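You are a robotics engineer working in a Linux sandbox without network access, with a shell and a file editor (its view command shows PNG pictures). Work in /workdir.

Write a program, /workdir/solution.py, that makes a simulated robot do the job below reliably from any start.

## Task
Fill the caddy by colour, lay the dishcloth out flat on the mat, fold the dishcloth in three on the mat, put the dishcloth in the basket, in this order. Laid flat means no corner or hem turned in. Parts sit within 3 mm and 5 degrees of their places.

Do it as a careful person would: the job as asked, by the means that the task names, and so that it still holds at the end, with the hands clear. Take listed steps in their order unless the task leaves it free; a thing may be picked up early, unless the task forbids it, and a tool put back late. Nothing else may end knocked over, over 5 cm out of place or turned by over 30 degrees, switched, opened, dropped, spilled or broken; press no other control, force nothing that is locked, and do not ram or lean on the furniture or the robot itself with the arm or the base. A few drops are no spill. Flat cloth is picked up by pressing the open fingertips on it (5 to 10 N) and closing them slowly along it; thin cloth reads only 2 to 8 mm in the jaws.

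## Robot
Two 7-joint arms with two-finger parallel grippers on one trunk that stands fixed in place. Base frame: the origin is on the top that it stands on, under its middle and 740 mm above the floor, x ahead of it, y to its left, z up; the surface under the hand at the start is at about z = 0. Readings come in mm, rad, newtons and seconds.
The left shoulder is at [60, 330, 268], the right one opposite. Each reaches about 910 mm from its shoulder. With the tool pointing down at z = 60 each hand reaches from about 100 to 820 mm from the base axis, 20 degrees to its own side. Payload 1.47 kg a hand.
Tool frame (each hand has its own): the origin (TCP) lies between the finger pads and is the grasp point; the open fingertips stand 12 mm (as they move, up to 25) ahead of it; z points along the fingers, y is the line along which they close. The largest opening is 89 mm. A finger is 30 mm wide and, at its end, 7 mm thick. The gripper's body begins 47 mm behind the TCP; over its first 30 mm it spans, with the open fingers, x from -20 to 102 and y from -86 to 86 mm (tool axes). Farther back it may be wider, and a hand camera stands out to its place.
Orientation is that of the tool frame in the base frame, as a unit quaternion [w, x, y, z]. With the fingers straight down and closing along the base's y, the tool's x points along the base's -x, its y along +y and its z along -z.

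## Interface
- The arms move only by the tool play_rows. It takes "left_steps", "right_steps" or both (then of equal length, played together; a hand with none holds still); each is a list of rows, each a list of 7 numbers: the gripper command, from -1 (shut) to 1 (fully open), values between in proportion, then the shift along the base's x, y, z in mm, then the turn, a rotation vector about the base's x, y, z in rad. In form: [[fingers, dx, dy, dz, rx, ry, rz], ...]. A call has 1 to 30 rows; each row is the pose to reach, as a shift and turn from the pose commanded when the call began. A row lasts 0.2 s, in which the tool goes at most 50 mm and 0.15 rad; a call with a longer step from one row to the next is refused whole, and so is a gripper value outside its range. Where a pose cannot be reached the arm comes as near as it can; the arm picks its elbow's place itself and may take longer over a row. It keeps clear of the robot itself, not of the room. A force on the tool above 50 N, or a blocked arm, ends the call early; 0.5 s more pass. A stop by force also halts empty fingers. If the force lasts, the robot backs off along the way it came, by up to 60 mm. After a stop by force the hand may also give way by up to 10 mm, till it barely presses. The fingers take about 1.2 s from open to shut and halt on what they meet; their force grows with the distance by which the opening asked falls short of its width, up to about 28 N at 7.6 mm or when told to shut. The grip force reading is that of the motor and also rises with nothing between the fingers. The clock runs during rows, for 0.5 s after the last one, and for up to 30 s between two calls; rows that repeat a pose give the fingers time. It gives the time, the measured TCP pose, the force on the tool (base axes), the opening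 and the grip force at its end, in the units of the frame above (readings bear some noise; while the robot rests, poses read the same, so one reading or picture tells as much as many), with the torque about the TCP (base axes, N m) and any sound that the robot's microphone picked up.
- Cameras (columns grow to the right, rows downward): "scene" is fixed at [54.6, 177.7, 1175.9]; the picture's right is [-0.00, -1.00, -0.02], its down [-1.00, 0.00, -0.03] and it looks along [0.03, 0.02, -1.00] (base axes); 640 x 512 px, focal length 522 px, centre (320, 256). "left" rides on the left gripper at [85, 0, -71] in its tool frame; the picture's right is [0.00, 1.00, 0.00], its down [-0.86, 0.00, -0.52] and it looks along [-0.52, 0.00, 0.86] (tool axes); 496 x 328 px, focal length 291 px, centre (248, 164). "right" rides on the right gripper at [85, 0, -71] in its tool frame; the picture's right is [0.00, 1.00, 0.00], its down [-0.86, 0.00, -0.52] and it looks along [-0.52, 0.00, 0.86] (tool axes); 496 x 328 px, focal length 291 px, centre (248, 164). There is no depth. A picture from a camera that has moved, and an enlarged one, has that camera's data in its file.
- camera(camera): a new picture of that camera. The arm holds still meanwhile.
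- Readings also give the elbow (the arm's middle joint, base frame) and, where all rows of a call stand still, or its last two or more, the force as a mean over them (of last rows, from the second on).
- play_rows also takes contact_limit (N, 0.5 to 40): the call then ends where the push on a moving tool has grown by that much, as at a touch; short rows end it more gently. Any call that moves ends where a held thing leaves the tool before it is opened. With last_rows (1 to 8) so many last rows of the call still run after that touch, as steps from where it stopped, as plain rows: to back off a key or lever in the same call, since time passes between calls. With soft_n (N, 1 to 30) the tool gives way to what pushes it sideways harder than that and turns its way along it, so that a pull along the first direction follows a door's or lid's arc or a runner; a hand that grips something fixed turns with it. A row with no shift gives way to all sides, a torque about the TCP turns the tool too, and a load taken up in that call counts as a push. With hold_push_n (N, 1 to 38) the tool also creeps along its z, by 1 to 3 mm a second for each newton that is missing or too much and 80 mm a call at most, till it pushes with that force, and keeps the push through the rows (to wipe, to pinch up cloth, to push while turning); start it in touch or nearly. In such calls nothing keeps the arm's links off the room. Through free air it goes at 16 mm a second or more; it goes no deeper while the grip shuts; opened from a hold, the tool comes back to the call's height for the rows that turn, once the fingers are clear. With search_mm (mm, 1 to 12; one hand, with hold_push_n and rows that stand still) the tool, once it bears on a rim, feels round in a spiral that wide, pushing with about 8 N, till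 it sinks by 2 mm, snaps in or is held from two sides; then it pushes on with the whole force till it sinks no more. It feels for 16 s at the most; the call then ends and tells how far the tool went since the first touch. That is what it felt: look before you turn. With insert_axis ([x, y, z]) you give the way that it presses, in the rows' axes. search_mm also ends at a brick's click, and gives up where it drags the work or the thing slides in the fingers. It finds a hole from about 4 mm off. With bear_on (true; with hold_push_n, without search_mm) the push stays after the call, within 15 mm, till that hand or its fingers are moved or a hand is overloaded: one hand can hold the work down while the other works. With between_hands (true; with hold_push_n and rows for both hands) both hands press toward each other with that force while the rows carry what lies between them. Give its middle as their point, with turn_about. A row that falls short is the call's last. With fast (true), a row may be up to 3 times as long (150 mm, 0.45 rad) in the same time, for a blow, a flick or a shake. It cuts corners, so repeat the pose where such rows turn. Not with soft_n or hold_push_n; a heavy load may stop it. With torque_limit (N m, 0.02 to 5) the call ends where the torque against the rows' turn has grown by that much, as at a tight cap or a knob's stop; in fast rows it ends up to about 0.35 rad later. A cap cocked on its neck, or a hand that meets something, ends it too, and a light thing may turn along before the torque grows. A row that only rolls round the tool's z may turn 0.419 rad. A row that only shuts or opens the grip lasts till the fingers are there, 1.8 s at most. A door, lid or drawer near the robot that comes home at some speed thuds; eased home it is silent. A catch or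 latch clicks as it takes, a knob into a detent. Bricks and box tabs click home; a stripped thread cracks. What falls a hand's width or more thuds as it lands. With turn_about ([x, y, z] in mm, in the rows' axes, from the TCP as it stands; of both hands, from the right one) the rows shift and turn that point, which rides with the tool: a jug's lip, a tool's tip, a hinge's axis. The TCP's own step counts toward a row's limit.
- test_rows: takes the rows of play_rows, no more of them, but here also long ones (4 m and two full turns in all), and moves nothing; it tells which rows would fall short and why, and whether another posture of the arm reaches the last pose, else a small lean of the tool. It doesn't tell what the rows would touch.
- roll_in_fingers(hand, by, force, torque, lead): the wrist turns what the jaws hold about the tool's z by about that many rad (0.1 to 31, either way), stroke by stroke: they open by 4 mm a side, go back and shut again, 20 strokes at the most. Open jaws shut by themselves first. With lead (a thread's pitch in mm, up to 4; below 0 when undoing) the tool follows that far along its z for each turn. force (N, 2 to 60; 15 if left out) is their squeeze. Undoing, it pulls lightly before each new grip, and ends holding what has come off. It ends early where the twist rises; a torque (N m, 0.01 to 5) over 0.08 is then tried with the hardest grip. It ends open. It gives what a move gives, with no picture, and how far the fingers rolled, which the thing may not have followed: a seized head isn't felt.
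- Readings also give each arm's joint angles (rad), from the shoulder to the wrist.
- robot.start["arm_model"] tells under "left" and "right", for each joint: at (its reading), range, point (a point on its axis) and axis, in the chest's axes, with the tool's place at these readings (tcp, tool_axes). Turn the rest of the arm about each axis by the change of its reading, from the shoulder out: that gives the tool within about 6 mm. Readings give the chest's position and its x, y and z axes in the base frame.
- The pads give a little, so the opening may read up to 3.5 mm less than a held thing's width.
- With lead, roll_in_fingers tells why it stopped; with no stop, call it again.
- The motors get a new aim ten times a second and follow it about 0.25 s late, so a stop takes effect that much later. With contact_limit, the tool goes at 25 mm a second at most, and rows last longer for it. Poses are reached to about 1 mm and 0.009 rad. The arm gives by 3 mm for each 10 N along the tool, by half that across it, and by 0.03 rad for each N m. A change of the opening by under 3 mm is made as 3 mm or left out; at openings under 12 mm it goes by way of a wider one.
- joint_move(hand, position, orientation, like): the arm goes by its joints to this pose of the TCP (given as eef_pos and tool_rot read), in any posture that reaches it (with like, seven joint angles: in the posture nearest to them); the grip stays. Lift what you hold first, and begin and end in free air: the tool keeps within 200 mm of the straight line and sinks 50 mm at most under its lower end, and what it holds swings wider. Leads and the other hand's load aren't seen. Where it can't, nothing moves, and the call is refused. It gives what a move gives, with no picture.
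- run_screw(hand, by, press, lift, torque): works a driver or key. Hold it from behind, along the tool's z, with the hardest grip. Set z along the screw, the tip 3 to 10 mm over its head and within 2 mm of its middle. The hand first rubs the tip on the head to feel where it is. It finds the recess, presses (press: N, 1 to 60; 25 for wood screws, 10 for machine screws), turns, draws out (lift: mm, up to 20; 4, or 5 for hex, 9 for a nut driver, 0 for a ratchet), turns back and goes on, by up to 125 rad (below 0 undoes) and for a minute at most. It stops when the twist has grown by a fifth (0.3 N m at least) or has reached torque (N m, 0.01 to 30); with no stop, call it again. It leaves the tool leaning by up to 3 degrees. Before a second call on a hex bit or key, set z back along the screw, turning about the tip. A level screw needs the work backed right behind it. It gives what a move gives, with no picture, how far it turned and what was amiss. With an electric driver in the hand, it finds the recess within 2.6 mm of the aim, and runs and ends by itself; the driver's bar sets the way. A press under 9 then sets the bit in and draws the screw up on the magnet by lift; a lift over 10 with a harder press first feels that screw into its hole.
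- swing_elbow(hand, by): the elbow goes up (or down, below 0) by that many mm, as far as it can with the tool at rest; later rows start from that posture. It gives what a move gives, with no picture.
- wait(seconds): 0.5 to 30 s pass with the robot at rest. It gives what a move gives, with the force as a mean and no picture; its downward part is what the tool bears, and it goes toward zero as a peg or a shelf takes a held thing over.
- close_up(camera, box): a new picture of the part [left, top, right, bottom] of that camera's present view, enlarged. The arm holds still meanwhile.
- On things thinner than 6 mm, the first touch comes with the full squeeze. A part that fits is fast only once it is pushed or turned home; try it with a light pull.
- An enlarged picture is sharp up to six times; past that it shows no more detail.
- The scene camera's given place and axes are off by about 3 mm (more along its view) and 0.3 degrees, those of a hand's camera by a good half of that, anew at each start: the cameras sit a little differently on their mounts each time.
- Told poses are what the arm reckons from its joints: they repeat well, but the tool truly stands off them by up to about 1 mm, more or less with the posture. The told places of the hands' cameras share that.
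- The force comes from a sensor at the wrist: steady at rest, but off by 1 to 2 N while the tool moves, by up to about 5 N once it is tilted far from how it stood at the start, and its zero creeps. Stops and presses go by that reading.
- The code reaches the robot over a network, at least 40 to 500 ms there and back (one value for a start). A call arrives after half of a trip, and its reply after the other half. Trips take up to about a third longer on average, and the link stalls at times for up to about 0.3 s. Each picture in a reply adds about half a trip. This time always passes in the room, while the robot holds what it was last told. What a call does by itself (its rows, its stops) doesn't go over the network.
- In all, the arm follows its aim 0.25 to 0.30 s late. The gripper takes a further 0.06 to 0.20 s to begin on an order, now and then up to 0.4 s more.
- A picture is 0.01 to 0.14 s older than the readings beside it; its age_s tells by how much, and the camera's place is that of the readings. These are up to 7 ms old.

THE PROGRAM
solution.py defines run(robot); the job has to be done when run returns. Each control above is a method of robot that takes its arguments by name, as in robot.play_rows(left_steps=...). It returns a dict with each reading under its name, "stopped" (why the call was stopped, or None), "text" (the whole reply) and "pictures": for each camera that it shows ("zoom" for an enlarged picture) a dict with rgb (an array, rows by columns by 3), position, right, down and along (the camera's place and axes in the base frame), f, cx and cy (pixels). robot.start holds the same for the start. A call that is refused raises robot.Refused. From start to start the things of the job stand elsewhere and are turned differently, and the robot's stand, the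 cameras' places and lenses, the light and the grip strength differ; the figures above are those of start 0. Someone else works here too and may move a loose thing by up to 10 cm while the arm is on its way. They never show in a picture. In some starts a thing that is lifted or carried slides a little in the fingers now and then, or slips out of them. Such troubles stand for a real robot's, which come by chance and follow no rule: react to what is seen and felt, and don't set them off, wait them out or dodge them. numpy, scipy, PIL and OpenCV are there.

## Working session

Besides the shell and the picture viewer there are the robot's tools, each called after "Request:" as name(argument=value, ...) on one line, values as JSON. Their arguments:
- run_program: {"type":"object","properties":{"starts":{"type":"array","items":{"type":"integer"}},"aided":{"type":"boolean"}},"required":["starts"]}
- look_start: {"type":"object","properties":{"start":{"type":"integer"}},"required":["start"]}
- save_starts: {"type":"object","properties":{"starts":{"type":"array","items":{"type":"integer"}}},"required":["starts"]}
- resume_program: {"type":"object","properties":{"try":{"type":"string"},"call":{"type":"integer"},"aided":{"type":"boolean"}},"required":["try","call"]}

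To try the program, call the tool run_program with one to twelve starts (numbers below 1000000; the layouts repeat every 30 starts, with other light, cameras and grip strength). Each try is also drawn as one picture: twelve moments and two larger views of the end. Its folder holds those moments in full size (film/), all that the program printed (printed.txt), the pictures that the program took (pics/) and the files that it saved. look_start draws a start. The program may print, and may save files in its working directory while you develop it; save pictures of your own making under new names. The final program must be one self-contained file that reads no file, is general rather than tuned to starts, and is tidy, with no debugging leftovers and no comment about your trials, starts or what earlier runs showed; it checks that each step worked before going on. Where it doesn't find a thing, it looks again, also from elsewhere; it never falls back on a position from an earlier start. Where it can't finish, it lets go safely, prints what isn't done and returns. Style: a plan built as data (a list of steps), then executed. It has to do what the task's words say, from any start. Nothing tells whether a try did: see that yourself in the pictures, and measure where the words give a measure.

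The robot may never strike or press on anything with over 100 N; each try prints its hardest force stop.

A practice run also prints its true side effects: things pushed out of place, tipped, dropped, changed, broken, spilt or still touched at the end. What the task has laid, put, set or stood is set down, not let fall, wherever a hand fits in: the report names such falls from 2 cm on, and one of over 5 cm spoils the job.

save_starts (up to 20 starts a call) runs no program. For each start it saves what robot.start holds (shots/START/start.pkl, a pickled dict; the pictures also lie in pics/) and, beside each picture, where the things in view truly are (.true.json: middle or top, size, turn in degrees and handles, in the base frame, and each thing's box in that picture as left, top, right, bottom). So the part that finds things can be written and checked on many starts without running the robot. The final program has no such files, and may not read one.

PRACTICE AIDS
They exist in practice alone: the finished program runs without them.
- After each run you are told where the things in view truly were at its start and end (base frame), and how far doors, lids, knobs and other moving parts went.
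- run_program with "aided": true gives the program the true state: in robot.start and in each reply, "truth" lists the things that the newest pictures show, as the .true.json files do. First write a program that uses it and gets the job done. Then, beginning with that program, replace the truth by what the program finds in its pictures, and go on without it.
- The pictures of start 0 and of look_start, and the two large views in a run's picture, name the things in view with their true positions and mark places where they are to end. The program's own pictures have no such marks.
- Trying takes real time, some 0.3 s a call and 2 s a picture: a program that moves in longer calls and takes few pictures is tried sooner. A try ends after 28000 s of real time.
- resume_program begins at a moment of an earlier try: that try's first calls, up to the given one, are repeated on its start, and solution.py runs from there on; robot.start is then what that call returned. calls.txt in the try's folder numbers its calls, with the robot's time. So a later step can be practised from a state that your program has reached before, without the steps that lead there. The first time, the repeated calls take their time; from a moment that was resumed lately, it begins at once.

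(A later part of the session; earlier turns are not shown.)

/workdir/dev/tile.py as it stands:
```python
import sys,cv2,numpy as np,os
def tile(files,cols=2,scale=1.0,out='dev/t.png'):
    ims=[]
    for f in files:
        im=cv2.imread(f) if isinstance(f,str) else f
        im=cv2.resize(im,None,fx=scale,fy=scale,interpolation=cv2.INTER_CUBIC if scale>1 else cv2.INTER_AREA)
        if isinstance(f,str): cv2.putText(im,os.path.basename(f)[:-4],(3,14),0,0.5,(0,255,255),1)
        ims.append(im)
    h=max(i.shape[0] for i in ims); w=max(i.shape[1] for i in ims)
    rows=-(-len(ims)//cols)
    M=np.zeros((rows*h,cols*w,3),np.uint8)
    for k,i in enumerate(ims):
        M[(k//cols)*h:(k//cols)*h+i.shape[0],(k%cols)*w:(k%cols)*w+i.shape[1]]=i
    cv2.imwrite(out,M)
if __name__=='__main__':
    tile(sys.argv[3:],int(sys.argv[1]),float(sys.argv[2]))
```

View /workdir/dev/t.png

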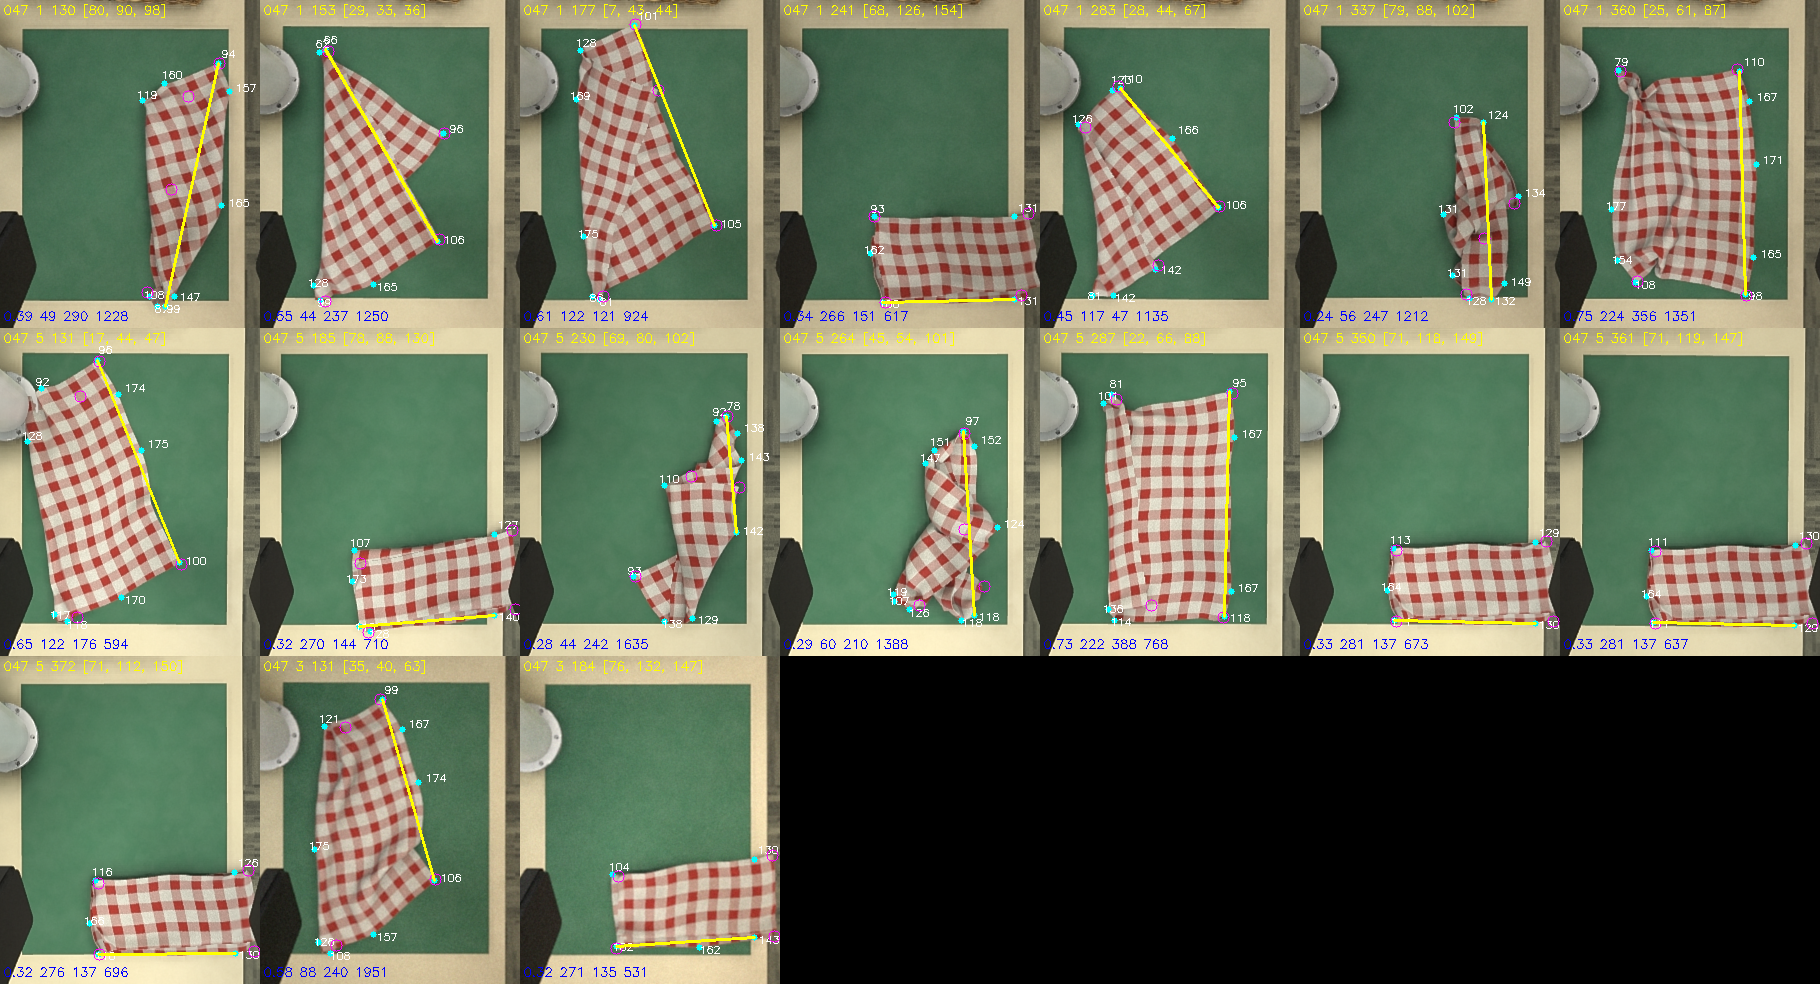

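```bash
cd /workdir && python3 dev/tile.py 4 0.9 runs/047_start1/*slide_r.png runs/047_start5/*slide_r.png runs/047_start3/*slide_r.png; grep -hE "hems|missing" runs/047_start{1,3,5}/log.txt; grep -A1 -E "jaws right.*gap 0.0 \{" runs/047_start{1,3,5}/log.txt | cut -c1-130 | grep -v '^--'
```

```text
212 452.2 hems [np.float64(-22.0), np.float64(-1.0)]
219 467.9 missing 62.55033127025757
230 490.9 missing 17.631294962640197
241 511.3 missing 2.046642371919347
166 329.4 hems [np.float64(-6.0), np.float64(-6.0)]
173 344.4 missing 60.38928127416432
184 368.2 missing 2.087899934274901
166 309.3 hems [np.float64(-8.000000000000057), np.float64(-23.0)]
173 324.7 missing 73.95424206800237
185 348.3 missing 1.3384370040423619
321 686.2 hems [np.float64(-18.0), np.float64(2.0)]
328 700.4 missing 70.35359731743335
339 723.0 missing 40.82493386539926
350 744.3 missing 10.175561038120577
361 763.6 missing 10.29260254777023
runs/047_start1/log.txt:224 478.7 jaws right [ 401.7  -38.9    4.1 -185.2   -0.1   -3.3] F [-3.  -2.8 10.1] gap 0.0 {'hold_push_n'
runs/047_start1/log.txt-225 484.9 move right [ 478.7  -72.5    2.9 -185.    -0.1   -3.2] F [-1.   0.1  4.5] gap 0.0 q 0.70 0.42 -0
runs/047_start1/log.txt:235 501.5 jaws right [ 441.8  -60.4    3.9 -180.8    0.1   -2.8] F [-1.6 -1.1  8.8] gap 0.0 {'hold_push_n'
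runs/047_start1/log.txt-236 505.3 move right [ 471.8  -72.5    4.  -180.6   -0.1   -2.6] F [-3.9  2.   6.9] gap 0.0 q 0.62 0.40 -0
runs/047_start3/log.txt:178 355.4 jaws right [ 406.3  -11.     3.9 -177.9    0.2   -3.2] F [-1.3 -1.6  7.7] gap 0.0 {'hold_push_n'
runs/047_start3/log.txt-179 361.6 move right [ 478.   -41.7    3.7 -177.6   -0.2   -3. ] F [-4.9  2.   8.2] gap 0.0 q 0.76 0.46 -0
runs/047_start5/log.txt:178 334.9 jaws right [ 392.6  -15.2    4.  -176.7    0.2   -2.7] F [-2.5 -1.1  9.2] gap 0.0 {'hold_push_n'
runs/047_start5/log.txt-180 342.5 move right [ 481.1  -54.4    3.8 -176.6   -0.    -2.8] F [-3.5  2.2  6.5] gap 0.0 q 0.67 0.44 -0
runs/047_start5/log.txt:333 710.6 jaws right [ 395.3  -35.2    4.  -181.8   -0.2   -3. ] F [-3.8 -2.   9.8] gap 0.0 {'hold_push_n'
runs/047_start5/log.txt-334 717.2 move right [ 478.6  -73.5    2.4 -181.8   -0.5   -3. ] F [-4.3  1.2  6.8] gap 0.0 q 0.61 0.42 -0
runs/047_start5/log.txt:344 733.2 jaws right [ 425.6  -50.9    3.8 -180.2    0.3   -2.9] F [-1.1 -1.5  8.1] gap 0.0 {'hold_push_n'
runs/047_start5/log.txt-345 738.3 move right [ 480.4  -76.4    1.6 -180.     0.1   -2.9] F [ 0.1 -0.6  0.5] gap 0.0 q 0.51 0.41 0.
runs/047_start5/log.txt:355 754.5 jaws right [ 454.9  -64.1    3.8 -178.7   -0.1   -3.2] F [-3.5 -2.9 10.1] gap 0.0 {'hold_push_n'
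runs/047_start5/log.txt-356 757.8 move right [ 478.2  -74.5    2.5 -178.7   -0.2   -3.2] F [-0.3 -0.1  0.3] gap 0.0 q 0.44 0.42 0.
runs/047_start5/log.txt:366 773.8 jaws right [ 455.5  -62.9    4.  -178.5    0.    -2.7] F [-3.5 -2.7  9.5] gap 0.0 {'hold_push_n'
runs/047_start5/log.txt-367 777.0 move right [ 478.1  -71.7    3.8 -178.3   -0.1   -2.5] F [-4.1  1.7  6.9] gap 0.0 q 0.37 0.42 0.
```

View /workdir/dev/t.png

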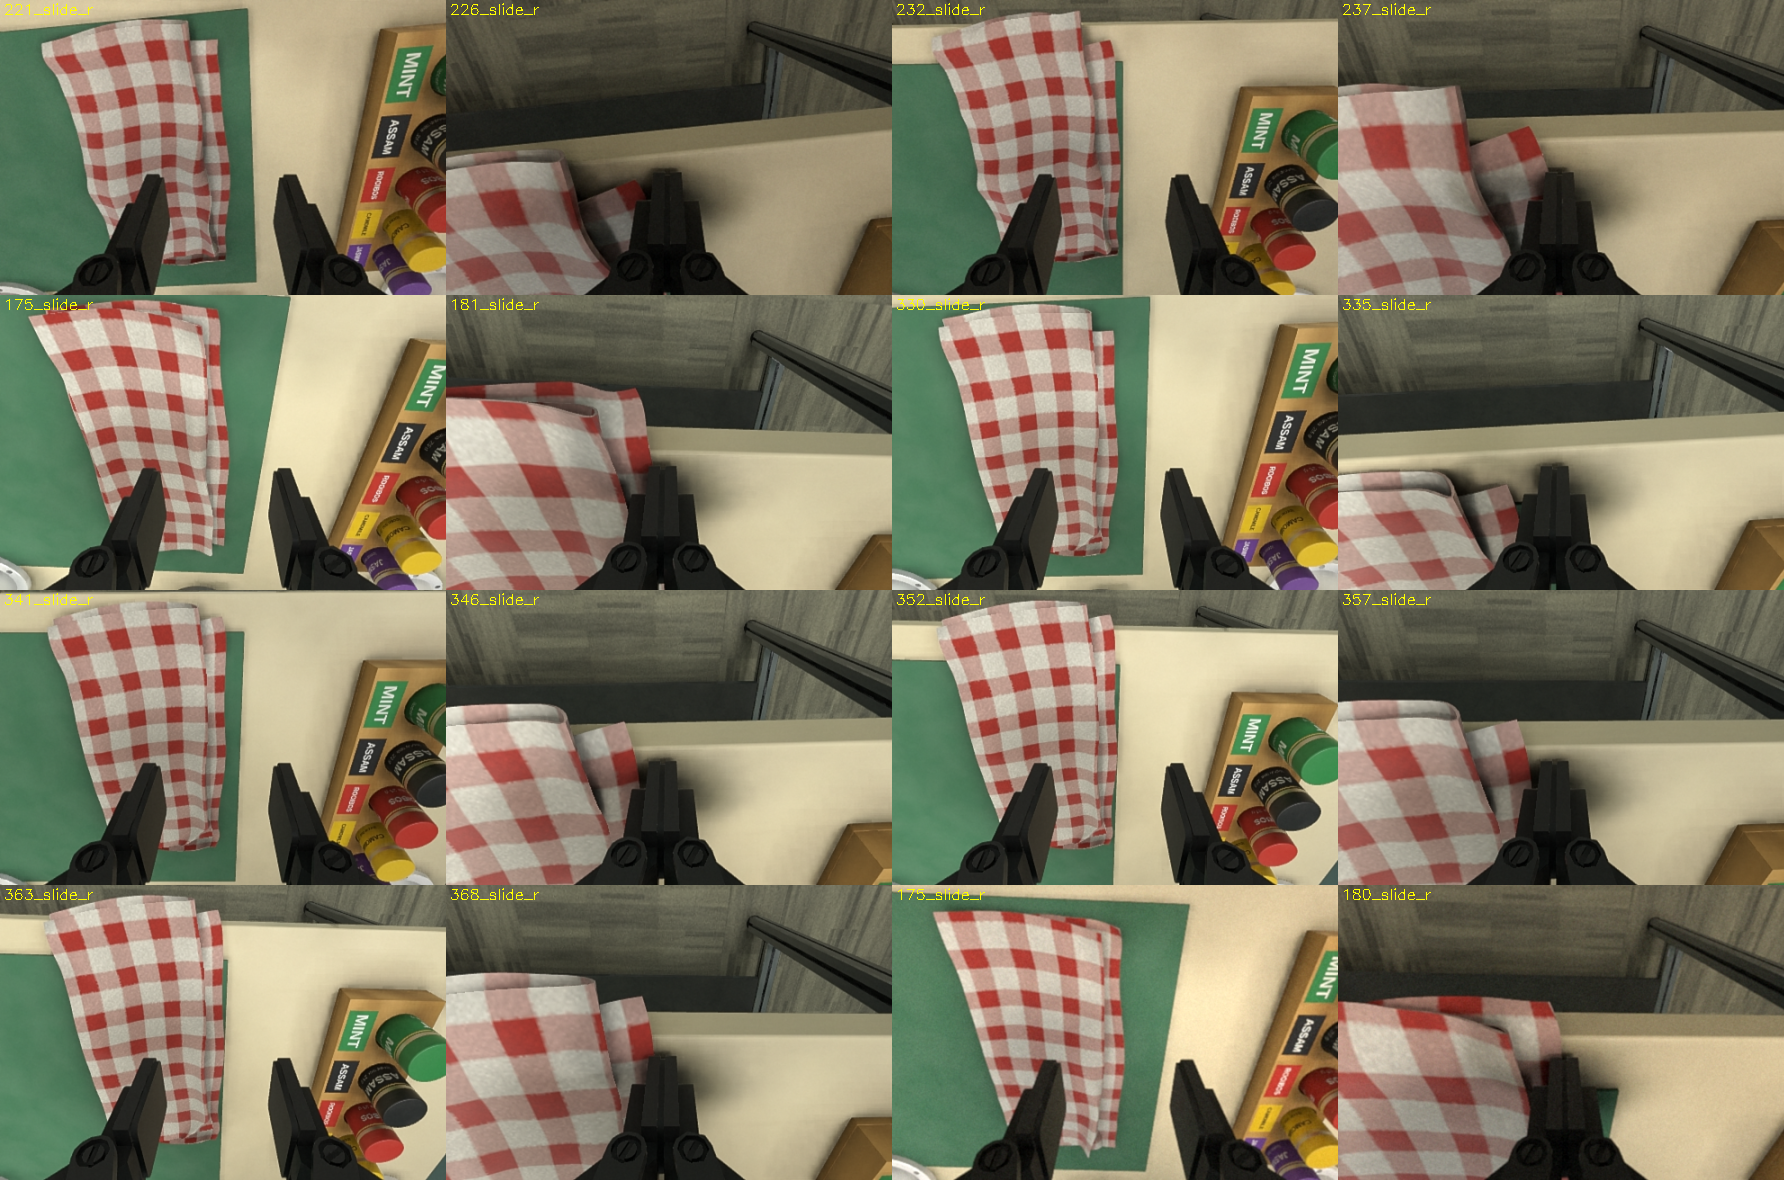

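```bash
cd /workdir; ls; cat mk.sh; wc -l src/*.py dev/*.py; cat src/a_motion.py
```

```text
dev
mk.sh
pics
runs
shots
solution.py
src
start0
#!/bin/bash
cd /workdir; cat src/a_motion.py src/b_vision.py src/c_tins.py src/d_cloth.py src/e_plan.py dev/dbg.py dev/$1.py > solution.py; python3 -m pyflakes solution.py 2>/dev/null | grep -i undefined; python3 -c "import solution"; rm -f log.txt
   225 src/a_motion.py
   349 src/b_vision.py
   204 src/c_tins.py
   345 src/d_cloth.py
    54 src/e_plan.py
    12 dev/c0.py
    20 dev/col.py
    21 dev/col2.py
   342 dev/d_cloth_043.py
   195 dev/d_cloth_old.py
    95 dev/dbg.py
    14 dev/e1.py
    26 dev/e10.py
    13 dev/e2.py
    30 dev/e3.py
    38 dev/e4.py
    16 dev/e5.py
    27 dev/e6.py
    23 dev/e7.py
    48 dev/e8.py
    66 dev/e9.py
    17 dev/g1.py
    20 dev/kin.py
    81 dev/lib0.py
   138 dev/lib1.py
    16 dev/mont.py
    16 dev/r1.py
    15 dev/r2.py
    87 dev/sp1.py
    19 dev/tc1.py
    16 dev/tc2.py
    15 dev/tc3.py
    14 dev/te1.py
    16 dev/tile.py
    22 dev/tp1.py
    22 dev/ts1.py
    15 dev/ts2.py
    14 dev/ts3.py
    23 dev/ts4.py
    10 dev/tv.py
    13 dev/tv2.py
    16 dev/tv3.py
    12 dev/tv4.py
    14 dev/tv5.py
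    38 dev/tv6.py
     7 dev/tv7.py
    16 dev/tv8.py
    16 dev/tv9.py
   114 dev/vis.py
    16 dev/wall.py
    39 dev/x1.py
    26 dev/x2.py
    17 dev/x3.py
    51 dev/x4.py
     2 dev/x5.py
     4 dev/x6.py
    14 dev/x7.py
     2 dev/x8.py
  3156 total
import collections
import itertools
import math

import cv2
import numpy as np
from scipy import ndimage as ndi
from scipy.sparse.csgraph import shortest_path
from scipy.spatial.transform import Rotation

HANDS = ('left', 'right')
ARM_BASE = {'left': np.array([60.0, 330.0]), 'right': np.array([60.0, -330.0])}
SHOULDER_Z = 268
TIP = 25                      # fingertips ahead of the TCP
OPEN_SHORTER = 13             # by so much less when the jaws are wide open
WRIST = 272                   # wrist centre behind the fingertips
WRIST_OFFSET = 76
OPEN = 89
POINTING_DOWN = Rotation.from_quat([0, 1, 0, 0])


# ---------------------------------------------------------------- geometry

def unit(degrees):
    return np.array([math.cos(math.radians(degrees)), math.sin(math.radians(degrees))])


def heading(v):
    return math.degrees(math.atan2(v[1], v[0]))


def length(v):
    return float(np.linalg.norm(v))


def left_of(v):
    return np.array([-v[1], v[0]])


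def turn_between(first, second):
    return (heading(second) - heading(first) + 180) % 360 - 180


def pose(xy, z, yaw, lean=(0, 0)):
    """Where the fingertips are, in mm, and how the hand is turned, in degrees.

    At yaw 0 the jaws close along y and the camera is on the side of -x. The fingers point
    toward the lean.
    """
    return np.array([xy[0], xy[1], z, yaw, lean[0], lean[1]], float)


def lean_rotation(lean):
    return Rotation.from_rotvec(np.radians([lean[1], -lean[0], 0]))


def tool_frame(p):
    turn = lean_rotation(p[4:]) * Rotation.from_euler('z', p[3], degrees=True) * POINTING_DOWN
    return p[:3] - turn.apply([0, 0, TIP]), turn


def view_pose(xy, height, yaw):
    """The pose in which the hand's camera looks straight down on xy."""
    return pose(np.asarray(xy) + 23 * unit(yaw), height - 126, yaw, -31 * unit(yaw))


def within_reach(hand, p):
    """The pose, leaned as far as it takes to reach it with the elbow clear of the wall behind."""
    out = p[:2] - ARM_BASE[hand]
    radius = length(out)
    out = out / radius
    extra = np.array(sorted(np.arange(-45, 60, 0.5), key=abs))
    inward, across = np.radians(extra - p[4:] @ out), math.radians(p[4:] @ left_of(out))
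    wrist_out = np.hypot(radius + WRIST * np.sin(inward), WRIST * math.sin(across)) - WRIST_OFFSET * np.cos(inward)
    wrist_up = p[2] + WRIST * np.cos(np.hypot(inward, across)) + WRIST_OFFSET * np.sin(inward) - SHOULDER_Z
    fits = (wrist_out >= np.interp(wrist_up, [20, 150], [175, 245])) & (np.hypot(wrist_out, wrist_up) < 625)
    return np.r_[p[:4], p[4:] - extra[np.argmax(fits)] * out]


def can_pinch(hand, xy, slack=0):
    """Whether the hand reaches a place on the table with its fingers pointing straight down."""
    return 280 - slack < length(xy - ARM_BASE[hand]) < 680 + slack


def rows_between(first, second, mm, degrees=7.5):
    """How many rows of at most so many mm and degrees lead from some poses to others."""
    way = second - first
    return math.ceil(max(np.linalg.norm(way[:, :3], axis=1).max() / mm, np.linalg.norm(way[:, 3:], axis=1).max() / degrees))


def way_round(start, goal, obstacles, clearance):
    """The corners of the shortest way to a goal that keeps clear of some points, or None."""
    obstacles = np.array(obstacles)
    corners = [point + 1.15 * clearance * unit(angle) for point in obstacles for angle in range(0, 360, 45)]
    low = np.minimum(start, goal) - [10, 5]
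    points = np.array([start, goal] + [point for point in corners if (point > low).all()])
    needed = np.minimum(clearance, np.linalg.norm(points[:2, None] - obstacles, axis=2).min(0) - 1)
    shares = np.linspace(0, 1, 60)[:, None, None]
    costs = [[length(b - a) + 20 if (np.linalg.norm(a + shares * (b - a) - obstacles, axis=2) > needed).all() else 0
              for b in points] for a in points]
    before = shortest_path(np.array(costs), indices=1, return_predecessors=True)[1]
    way = [0]
    while before[way[-1]] >= 0:
        way.append(before[way[-1]])
    return list(points[way[1:]]) or None


def yaw_margin(hand, xy, yaw):
    """Degrees that the last wrist joint has left at this yaw."""
    return 170 - abs(yaw - heading(np.asarray(xy) - ARM_BASE[hand]) + 180)


def best_yaw(hand, stations, present, period=180):
    """The offset, in whole periods, that suits a series of (place, yaw) best."""
    def cost(offset):
        margin = min(yaw_margin(hand, xy, yaw + offset) for xy, yaw in stations)
        camera = min(length(xy - 95 * unit(yaw + offset) - base) for xy, yaw in stations for base in ARM_BASE.values())
        return 20 * max(0, 15 - margin) + 20 * max(0, 150 - camera) + abs(stations[0][1] + offset - present)
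    return min(range(-720, 540, period), key=cost)


# ---------------------------------------------------------------- motion

class Arms:
    """Both arms, moved by fingertip poses."""

    def __init__(self, robot):
        self.robot = robot
        self.readings = dict(robot.start)
        self.opening = {hand: OPEN for hand in HANDS}
        self.yaw = {hand: 0.0 for hand in HANDS}

    def note(self, reply):
        self.readings.update(reply)
        return reply

    def frame(self, hand):
        w, x, y, z = self.readings[hand + '_tool_rot']
        return np.array(self.readings[hand + '_eef_pos'], float), Rotation.from_quat([x, y, z, w])

    def pose(self, hand):
        tcp, turn = self.frame(hand)
        along = turn.apply([0, 0, 1.0])
        sideways = length(along[:2])
        lean = along[:2] / max(sideways, 1e-9) * math.degrees(math.atan2(sideways, -along[2]))
        yaw = heading((lean_rotation(lean).inv() * turn).apply([-1.0, 0, 0]))
        return np.r_[tcp + TIP * along, yaw + 360 * round((self.yaw[hand] - yaw) / 360), lean]

    def gap(self, hand):
        return self.readings[hand + '_finger_gap']

    def force(self, hand):
        return np.array(self.readings[hand + '_contact_force'], float)

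    def raised(self, hand, by):
        return self.pose(hand) + [0, 0, by, 0, 0, 0]

    def poses(self, hands):
        return np.array([self.pose(hand) for hand in hands])

    def rows(self, ways, step):
        """Poses, one per row and hand, that lead the hands together through their waypoints."""
        here = self.poses(ways)
        rows = [here]
        for there in np.array(list(ways.values())).transpose(1, 0, 2):
            fine = [np.array([within_reach(hand, p) for hand, p in zip(ways, sample)])
                    for sample in np.linspace(here, there, max(rows_between(here, there, 4, 1), 1) + 1)[1:]]
            for sample, following in zip(fine, fine[1:] + [None]):
                if following is None or rows_between(rows[-1], following, step) > 1:
                    rows += list(np.linspace(rows[-1], sample, max(rows_between(rows[-1], sample, step), 1) + 1)[1:])
            here = there
        return rows[1:]

    def move(self, ways, step=44, opening=None, shutting=False, pause=0, rest=0, **options):
        """Takes each hand through its list of poses. Returns why it stopped early, or None.

        The jaws go to their opening at once, or shut evenly on the way.
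        """
        rows = self.rows(ways, step)
        shares = np.linspace(1, 0, len(rows) + 1)[1:] if shutting else []
        rows = [self.poses(ways)] * pause + rows + rows[-1:] * rest
        start = dict(self.opening)
        if shutting or opening is not None:
            self.opening.update(dict.fromkeys(ways, opening or 0))
        while rows:
            here = self.poses(ways)
            lead = list(np.linspace(here, rows[0], rows_between(here, rows[0], 47, 8) + 1)[1:-1])[:20]
            batch, rows = lead + rows[:30 - len(lead)], rows[30 - len(lead):]
            steps = {}
            for i, hand in enumerate(ways):
                tcp, turn = self.frame(hand)
                openings = itertools.chain(np.multiply(shares, start[hand]).tolist(), itertools.repeat(self.opening[hand]))
                steps[hand + '_steps'] = [
                    [2 * gap / OPEN - 1, *(p - tcp).tolist(), *(r * turn.inv()).as_rotvec().tolist()]
                    for gap, (p, r) in zip(openings, (tool_frame(row[i]) for row in batch))]
                self.yaw[hand] = batch[len(batch) // 2][i][3]
            stopped = self.note(self.robot.play_rows(**steps, **options))['stopped']
            self.yaw.update({hand: self.pose(hand)[3] for hand in ways})
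            if stopped:
                return stopped
        return None

    def go(self, hand, *poses, **options):
        return self.move({hand: poses}, **options)

    def swing(self, hand, goal):
        """Takes the left or right arm to a pose by its joints, so that its elbow points straight back from the hand."""
        tcp, turn = tool_frame(within_reach(hand, goal))
        bearing = math.radians(heading(goal[:2] - ARM_BASE[hand]))
        posture = [-bearing if hand == 'left' else bearing, -0.6, 0, 2, 0, 1.7, math.radians(goal[3] + 180) - bearing]
        self.yaw[hand] = goal[3]
        return self.note(self.robot.joint_move(hand=hand, position=tcp.tolist(), orientation=np.roll(turn.as_quat(), 1).tolist(),
                                               like=posture))['stopped']

    def jaws(self, hands, openings, **options):
        """Takes the jaws through these openings, one a row, with the hands at rest."""
        rows = [[2 * float(opening) / OPEN - 1, 0, 0, 0, 0, 0, 0] for opening in openings]
        self.opening.update(dict.fromkeys(hands, float(openings[-1])))
        return self.note(self.robot.play_rows(**{hand + '_steps': rows for hand in hands}, **options))['stopped']

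    def picture(self, hand, box=None):
        if box is None:
            return self.note(self.robot.camera(camera=hand))['pictures'][hand]
        return self.note(self.robot.close_up(camera=hand, box=box))['pictures']['zoom']
```

```bash
cd /workdir; cat src/d_cloth.py
```

```text
# ---------------------------------------------------------------- the dishcloth

MAT_VIEWS = [((320, 180), -90), ((340, 140), -110), ((300, 220), -75)]
BASKET_VIEWS = [(230, 590), (300, 540), (200, 650)]
LEFT_ASIDE = pose((380, 560), 220, -140)
EDGE_VIEW = pose((520, -110), 260, -270, (0, 10))
SPREAD_YAW = {'left': -270, 'right': -90}
PINCH_FORCE = 7
RIDGE_OPENING = 54
RIDGE_FLOP = 12               # how far a ridge that is let go falls over
BARE_HEM = 18                 # of the lowest layer, left uncovered by the fold
OVERHANG = 24                 # of the folded cloth beyond the table's edge
AHEAD = np.array([1.0, 0])


def survey_mat(job):
    """The cloth as it lies on the mat; the mat's own place is noted on the way."""
    job.arms.go('left', LEFT_ASIDE)
    for xy, yaw in MAT_VIEWS:
        picture = job.survey('right', xy, yaw)
        plan = Plan(picture, job.cast['right'], (300, 180), (280, 380), MAT_TOP + 2)
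        if job.mat is None:
            job.mat = find_mat(plan)
        if job.mat is not None:
            job.sheet = Sheet(plan)
            return job.sheet
    raise Setback('the mat is not in sight')


def survey_basket(job):
    """The basket's middle and long axis, and the cloth in or beside it."""
    for xy in BASKET_VIEWS:
        picture = job.survey('left', xy, 0, 520)
        found = find_basket(Plan(picture, job.cast['left'], (230, 590), (330, 260), BASKET_RIM))
        if found:
            return *found, Sheet(Plan(picture, job.cast['left'], found[0] - [0, 100], (260, 300), BASKET_FLOOR + 5))
    raise Setback('the basket is not in sight')


def holds_cloth(arms, hand):
    return arms.opening[hand] == 0 and 0.7 < arms.gap(hand) < 14


def carry(arms, ways, step=30):
    if arms.move(ways, step=step) or not all(holds_cloth(arms, hand) for hand in ways):
        raise Setback('the cloth slipped out of the fingers or the way was blocked')


def let_go(arms, hands, opening=30):
    arms.jaws(hands, [opening / 2, opening])
    arms.move({hand: [arms.raised(hand, 80)] for hand in hands})


def pinch(arms, poses, opening):
    """Presses the open fingertips on the cloth at these poses, closes them along it and lifts it a little."""
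    hands = list(poses)
    arms.move({hand: [p + [0, 0, 55, 0, 0, 0]] for hand, p in poses.items()}, opening=opening)
    arms.move({hand: [p + [0, 0, 8, 0, 0, 0]] for hand, p in poses.items()}, contact_limit=4)
    if all(arms.pose(hand)[2] < p[2] + 20 for hand, p in poses.items()):
        arms.jaws(hands, [opening] * 4, hold_push_n=PINCH_FORCE)
        arms.jaws(hands, np.linspace(opening, 0, 8)[1:], hold_push_n=PINCH_FORCE)
        arms.move({hand: [arms.raised(hand, 18)] for hand in hands}, rest=3)


def pinch_corner(job, hand, corner, yaw, turn=0, floor=MAT_TOP, outside=8, by_weave=True):
    """Pinches a corner after a close look at it, at about this yaw.

    The jaws close along the corner's own direction, or across the hem that is turned from it by 45 degrees.
    """
    arms, (point, outward, _) = job.arms, corner
    depth = 46 - outside
    for _ in range(5):
        closing = unit(heading(outward) + turn)
        yaw = heading(closing) + 90 + best_yaw(hand, [(point, heading(closing) + 90)], yaw)
        arms.go(hand, pose(point - 25 * outward, 150, yaw), opening=depth + outside)
        sheet = Sheet(job.close_look(hand, point, 130, floor + 2))
        if not len(sheet.on_table):
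            break
        expected, point = point, sheet.on_table[np.argmax(sheet.on_table @ outward)]
        log('corner', expected, point) #DEV
        if not can_pinch(hand, point, 15):
            break
        if length(point - expected) > 50:
            continue
        edge = point
        if turn:
            offset = sheet.weave_offset(point, closing) if by_weave else 0
            closing, yaw = unit(heading(closing) + offset), yaw + offset
            edge = sheet.edge_point(point + 13 * np.sign(turn) * left_of(closing), -closing)
        pinch(arms, {hand: pose(edge - (depth - outside) / 2 * closing, floor + 3, yaw)}, depth + outside)
        if holds_cloth(arms, hand):
            return
        say('missed', hand, arms.gap(hand), arms.pose(hand)) #DEV
        let_go(arms, [hand])
        depth, outside = depth + 9, outside - 6
    raise Setback('a corner of the cloth could not be pinched')


def take_out(job):
    """Draws the cloth out of the basket by a corner and along the mat."""
    arms = job.arms
    middle, axis, sheet = survey_basket(job)
    if sheet.area < 0.05:
        raise Setback('the cloth is not in sight')
    if sheet.share_within(middle, axis, BASKET_SIZE) > 0.97:
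        outward = unit(heading(axis) - 45)
        corner = Corner(sheet.points[np.argmax(sheet.points @ outward)], outward, 90)
        pinch_corner(job, 'left', corner, heading(axis), -45, BASKET_FLOOR, 4, by_weave=False)
    else:
        corner = min(free_corners(sheet, 'left'), key=lambda corner: corner.point[1] + corner.angle)
        pinch_corner(job, 'left', corner, -40)
    start, goal = arms.pose('left'), job.mat[0] + [97, 6]
    way = unit(heading(goal - start[:2]))
    carry(arms, {'left': [pose(start[:2], 115, start[3]), pose(0.58 * start[:2] + 0.42 * goal, 100, start[3] / 2 - 40),
                          pose(goal - 60 * way, 45, -80), pose(goal, 8, -80)]}, 35)
    let_go(arms, ['left'])


def free_corners(sheet, hand):
    corners = [tip for tip in sheet.tips() if can_pinch(hand, tip.point)]
    if not corners:
        raise Setback('no corner of the cloth is within reach')
    return corners


def trail(job, hand):
    """Lifts the cloth by the point that a hand holds and lays it out along the mat."""
    arms, ((_, right), (far, left)) = job.arms, job.mat
    if hand == 'left':
        first, last = pose((far - 70, left + 50), 480, -180), pose((far - 130, right + 10), 15, -180)
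    else:
        arms.go('left', LEFT_ASIDE)
        first, last = pose((far - 70, right + 40), 420, -135), pose((far - 120, left - 190), 15, -135)
    arms.go(hand, pose(arms.pose(hand)[:2], max(arms.pose(hand)[2], 200), arms.yaw[hand]), first,
            np.r_[0.8 * last[:2] + 0.2 * first[:2], 70, last[3:]], last, step=35)
    let_go(arms, [hand], 50)


def grip_corners(job, right, left):
    """Takes two corners; the right hand draws the cloth outward first where the left one lies too near its arm."""
    arms = job.arms
    is_square = lambda corner: 80 < corner.angle < 130
    pinch_corner(job, 'right', right, SPREAD_YAW['right'], 45 * is_square(right))
    if not can_pinch('left', left.point):
        goal, span = np.array([job.mat[1][0] + 80, job.mat[0][1]]), length(left.point - right.point)
        carry(arms, {'right': [arms.raised('right', 40), pose(goal, 60, heading(left.point - goal) - 180)]}, 25)
        way = heading(left.point - goal) - 8
        left = left._replace(point=goal + min(span + 50, 400) * unit(way), outward=unit(way - 45))
    pinch_corner(job, 'left', left, SPREAD_YAW['left'], -45 * is_square(left))


def spread(job):
    """Hangs the cloth between both hands beyond the table's edge and draws it back on to the mat."""
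    arms = job.arms
    edge, middle = job.mat[1][0], job.mat[:, 1].mean() - 20

    def through(span, *stations):
        carry(arms, {hand: [pose((edge + x, middle + side * span / 2), z, SPREAD_YAW[hand]) for x, z in stations]
                     for hand, side in (('left', 1), ('right', -1))})

    span = length(arms.pose('left')[:2] - arms.pose('right')[:2]) - 10
    carry(arms, {hand: [arms.raised(hand, 60)] for hand in HANDS})
    through(span, (-20, 330))
    arms.go('right', arms.pose('right') - [0, 520 - span, 0, 0, 0, 0], step=5, contact_limit=2)
    span = arms.pose('left')[1] - arms.pose('right')[1] - 8
    log('span', span) #DEV
    through(span, (70, 320), (70, 150), (0, 60), (-140, 45), (-273, 24))
    let_go(arms, HANDS, 60)


def lay_flat(job):
    """One move toward a flat cloth, chosen by how it lies."""
    sheet, job.sheet = job.sheet or survey_mat(job), None
    if sheet.area < 0.08 or sheet.points[:, 1].max() > job.mat[1][1] + 45:
        job.arms.go('right', RIGHT_ASIDE)
        return take_out(job)
    pair = sheet.spreading_corners()
    log('pairs', sheet.costs[:3]) #DEV
    if pair:
        grip_corners(job, *pair)
        return spread(job)
    middle = sheet.points.mean(0)
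    job.arms.go('right', RIGHT_ASIDE)
    pinch_corner(job, 'left', max(free_corners(sheet, 'left'), key=lambda c: length(c.point - middle) - c.angle), -180)
    trail(job, 'left')


def lies_on_mat(job, sheet):
    return sheet.share_within(job.mat.mean(0), AHEAD, job.mat[1] - job.mat[0] + 10) > 0.98


def cloth_is_flat(job):
    sheet = job.sheet or survey_mat(job)
    if sheet.area < 0.93:
        return False
    widths, lengths = sheet.extents()
    return (widths.min() > 0.93 * CLOTH_WIDTH and lengths.min() > 0.94 * CLOTH_LENGTH and sheet.bluntness() < 780
            and lies_on_mat(job, sheet))


def fold(job):
    """Pinches a ridge two thirds along the cloth and lays it on the right end; the last third trails on top."""
    arms, sheet, job.sheet = job.arms, job.sheet, None
    near_right, far_right, far_left, near_left = sheet.corners()
    along = unit(heading(near_left + far_left - near_right - far_right))
    out, yaw = -left_of(along), heading(along) - 270
    right, left = (np.mean([sheet.edge_point(p, inward) for p in np.linspace(near, far, 5)[1:-1]], axis=0)
                   for near, far, inward in ((near_right, far_right, along), (near_left, far_left, -along)))
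    reach = (left - right) @ along * 2 / 3 + BARE_HEM / 3
    grips = {hand: sheet.edge_point(right + reach * along + CLOTH_WIDTH / 2 * side * out, -side * out)
             - inside * side * out for hand, side, inside in (('left', 1, 22), ('right', -1, 36))}
    arms.go('right', pose(grips['right'] - 120 * along, 200, yaw), opening=RIDGE_OPENING)
    arms.move({hand: [pose(grip, 150, yaw)] for hand, grip in grips.items()}, opening=RIDGE_OPENING)
    if not sheet.matches(job.close_look('left', grips['left'], 200, MAT_TOP + 2)):
        raise Setback('the cloth is no longer where it was')
    for wider in (0, 6, 12):
        empty = {hand: pose(grip, MAT_TOP + 3, yaw) for hand, grip in grips.items() if not holds_cloth(arms, hand)}
        if empty:
            pinch(arms, empty, RIDGE_OPENING + wider)
            if wider: say('ridge', wider, arms.gap('left'), arms.gap('right')) #DEV
    way = reach - RIDGE_OPENING / 2 - RIDGE_FLOP - BARE_HEM
    if all(holds_cloth(arms, hand) for hand in HANDS):
        arms.move({hand: [pose(grip - by * along, 60, yaw) for by in (60, way - 60)] for hand, grip in grips.items()}, step=15)
        hems = {hand: grip - (reach - RIDGE_OPENING / 2) * along for hand, grip in grips.items()}
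        hems = {hand: Sheet(job.close_look(hand, hem, 60, MAT_TOP + 1)).edge_point(hem - 8 * along, along) for hand, hem in hems.items()}
        log('hems', [(hems[h] - grips[h]) @ along + reach - RIDGE_OPENING / 2 for h in HANDS]) #DEV
        arms.move({hand: [pose(hem + (BARE_HEM + RIDGE_FLOP) * along, 14, yaw)] for hand, hem in hems.items()}, step=15)
    let_go(arms, HANDS)
    arms.go('right', pose(grips['right'] - 400 * along + 100 * out, 250, -150))


def is_third(sheet, tolerance):
    """Whether the cloth lies as an oblong of its whole width and a third of its length; one end may overhang."""
    if not 0.26 < sheet.area < 0.41:
        return False
    widths, thirds = sheet.extents()
    unseen = 2 * OVERHANG if sheet.points[:, 0].max() > TABLE_EDGE - 8 else 0
    return (-unseen - 24 < np.median(widths) - CLOTH_WIDTH < 24
            and abs(3 * thirds / CLOTH_LENGTH - 1.03).max() < tolerance)


def cloth_is_folded(job):
    return is_third(job.sheet or survey_mat(job), 0.16)


def far_end(sheet):
    """The middle of the folded cloth's far end, reckoned from the near one, and the way that it faces."""
    out = unit(sheet.direction())
    return sheet.edge_point(sheet.points.mean(0) - CLOTH_WIDTH / 2 * out, out) + (CLOTH_WIDTH + 5) * out, out


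def slide(job, by):
    """Presses on the lowest layer's bare hem and draws the folded cloth toward the table's edge."""
    arms, sheet, job.sheet = job.arms, job.sheet, None
    out, stroke, corner = unit(sheet.direction()), min(by + 14, 90), sheet.corners()[1]
    yaw, left = heading(out) - 180, left_of(out)
    hem = sheet.edge_point(corner - max(40, corner[0] + stroke + 20 - TABLE_EDGE) * out, left)
    arms.go('right', pose(hem, 150, yaw), opening=50)
    plan = job.close_look('right', hem, 150, MAT_TOP + 1)
    if not sheet.matches(plan):
        raise Setback('the cloth is no longer where it was')
    hem = Sheet(plan).edge_point(hem, left)
    arms.go('right', pose(hem - 6 * left, 50, yaw, -3 * left), opening=0, rest=3)
    arms.go('right', pose(hem - 6 * left, MAT_TOP + 7, yaw, -3 * left), pose(hem + 3 * left, MAT_TOP + 5, yaw, -3 * left),
            contact_limit=4)
    arms.jaws(['right'], [0] * 4, hold_push_n=PINCH_FORCE)
    arms.go('right', arms.pose('right') + [stroke, -0.45 * stroke, 0, 0, 0, 0], step=6, pause=6, hold_push_n=PINCH_FORCE)
    arms.picture('right') #DEV
    arms.go('right', arms.raised('right', 80))


def slide_to_edge(job):
    for _ in range(4):
        missing = TABLE_EDGE + job.overhang - far_end(job.sheet)[0][0]
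        log('missing', missing) #DEV
        if missing < 7:
            return
        slide(job, missing)
        if not cloth_is_folded(job):
            raise Setback('the fold came apart')
    raise Setback('the folded cloth does not come to the edge of the table')


def scoop(job):
    """Takes the overhanging end by its faces: one finger goes under it and lifts it, the other closes on it."""
    arms, sheet, job.sheet = job.arms, job.sheet, None
    end, out = far_end(sheet)
    yaw = heading(out) - 90
    arms.go('left', pose((450, 350), 250, -90), pose(end - 30 * out, 150, yaw), opening=OPEN)
    plan = job.close_look('left', end, 150, 0)
    if not sheet.matches(plan):
        raise Setback('the cloth is no longer where it was')
    edge = end + (find_table_edge(plan) - end[0] + 15 * abs(out[1])) / out[0] * out
    log('edge', edge, end, heading(out)) #DEV

    def lower_finger_at(beyond, z, opening=OPEN, lean=42):
        inward, up = opening / 2 * unit(lean) + OPEN_SHORTER * (opening / OPEN) ** 2 * unit(lean - 90)
        return pose(edge + (beyond - inward) * out, z + up, yaw, -lean * out)

    arms.go('left', lower_finger_at(30, 60), lower_finger_at(30, 20))
    under = ((28, -30), (18, -45), (4, -45), (4, 8), (-3, 11))
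    if not arms.go('left', *(lower_finger_at(*at) for at in under), contact_limit=5):
        arms.go('left', lower_finger_at(-6, 11, 0, 38), step=4, shutting=True, rest=4)
    arms.picture('left'); say('scooped', arms.gap('left'), end, round(heading(out))) #DEV
    if holds_cloth(arms, 'left'):
        carry(arms, {'left': [lower_finger_at(-15, 45, 0, 25), lower_finger_at(-85, 90, 0, 0)]}, 15)
        left_behind = Sheet(Plan(arms.picture('right'), job.cast['right'], edge - [10, 0], (22, 110), 0))
        show('lifted', log) #DEV
        if not left_behind.area:
            return carry(arms, {'left': [lower_finger_at(-170, 350, 0, 0)]}, 25)
        arms.go('left', lower_finger_at(-15, 45, 0, 25), lower_finger_at(-6, 11, 0, 38), step=15)
    arms.jaws(['left'], [20])
    arms.go('left', lower_finger_at(30, 15, 20, 30), lower_finger_at(40, 100, 20, 20), step=15)
    job.overhang += 8
    raise Setback('the end of the folded cloth was not caught whole')


def put_in_basket(job):
    """Lifts the folded cloth by one end and lays it down along the basket's floor."""
    arms = job.arms
    slide_to_edge(job)
    arms.go('right', EDGE_VIEW)
    middle, axis, _ = survey_basket(job)
    scoop(job)

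    def along_basket(*stations):
        return [pose(middle + x * axis, z, heading(axis) - 90, -lean * axis) for x, z, lean in stations]

    if arms.swing('left', *along_basket((-150, 350, 0))):
        raise Setback('the way to the basket was blocked')
    log('swung', arms.readings['left_joint angles']) #DEV
    arms.picture('left'); show('over %s'%arms.pose('left')[:2],log) #DEV
    carry(arms, {'left': along_basket((-168, 310, 0), (-165, 265, 0), (40, 120, 20), (108, 60, 32))}, 15)
    arms.picture('left'); show('taut',log) #DEV
    carry(arms, {'left': along_basket((108, 22, 32))}, 6)
    arms.picture('left'); show('laid',log) #DEV
    arms.jaws(['left'], [20, 20])
    arms.go('left', *along_basket((135, 45, 32), (160, 90, 25), (160, 200, 0)), step=20)


def cloth_is_in_basket(job):
    middle, axis, sheet = survey_basket(job)
    return is_third(sheet, 0.22) and sheet.share_within(middle, axis, np.subtract(BASKET_SIZE, 10)) > 0.99
```

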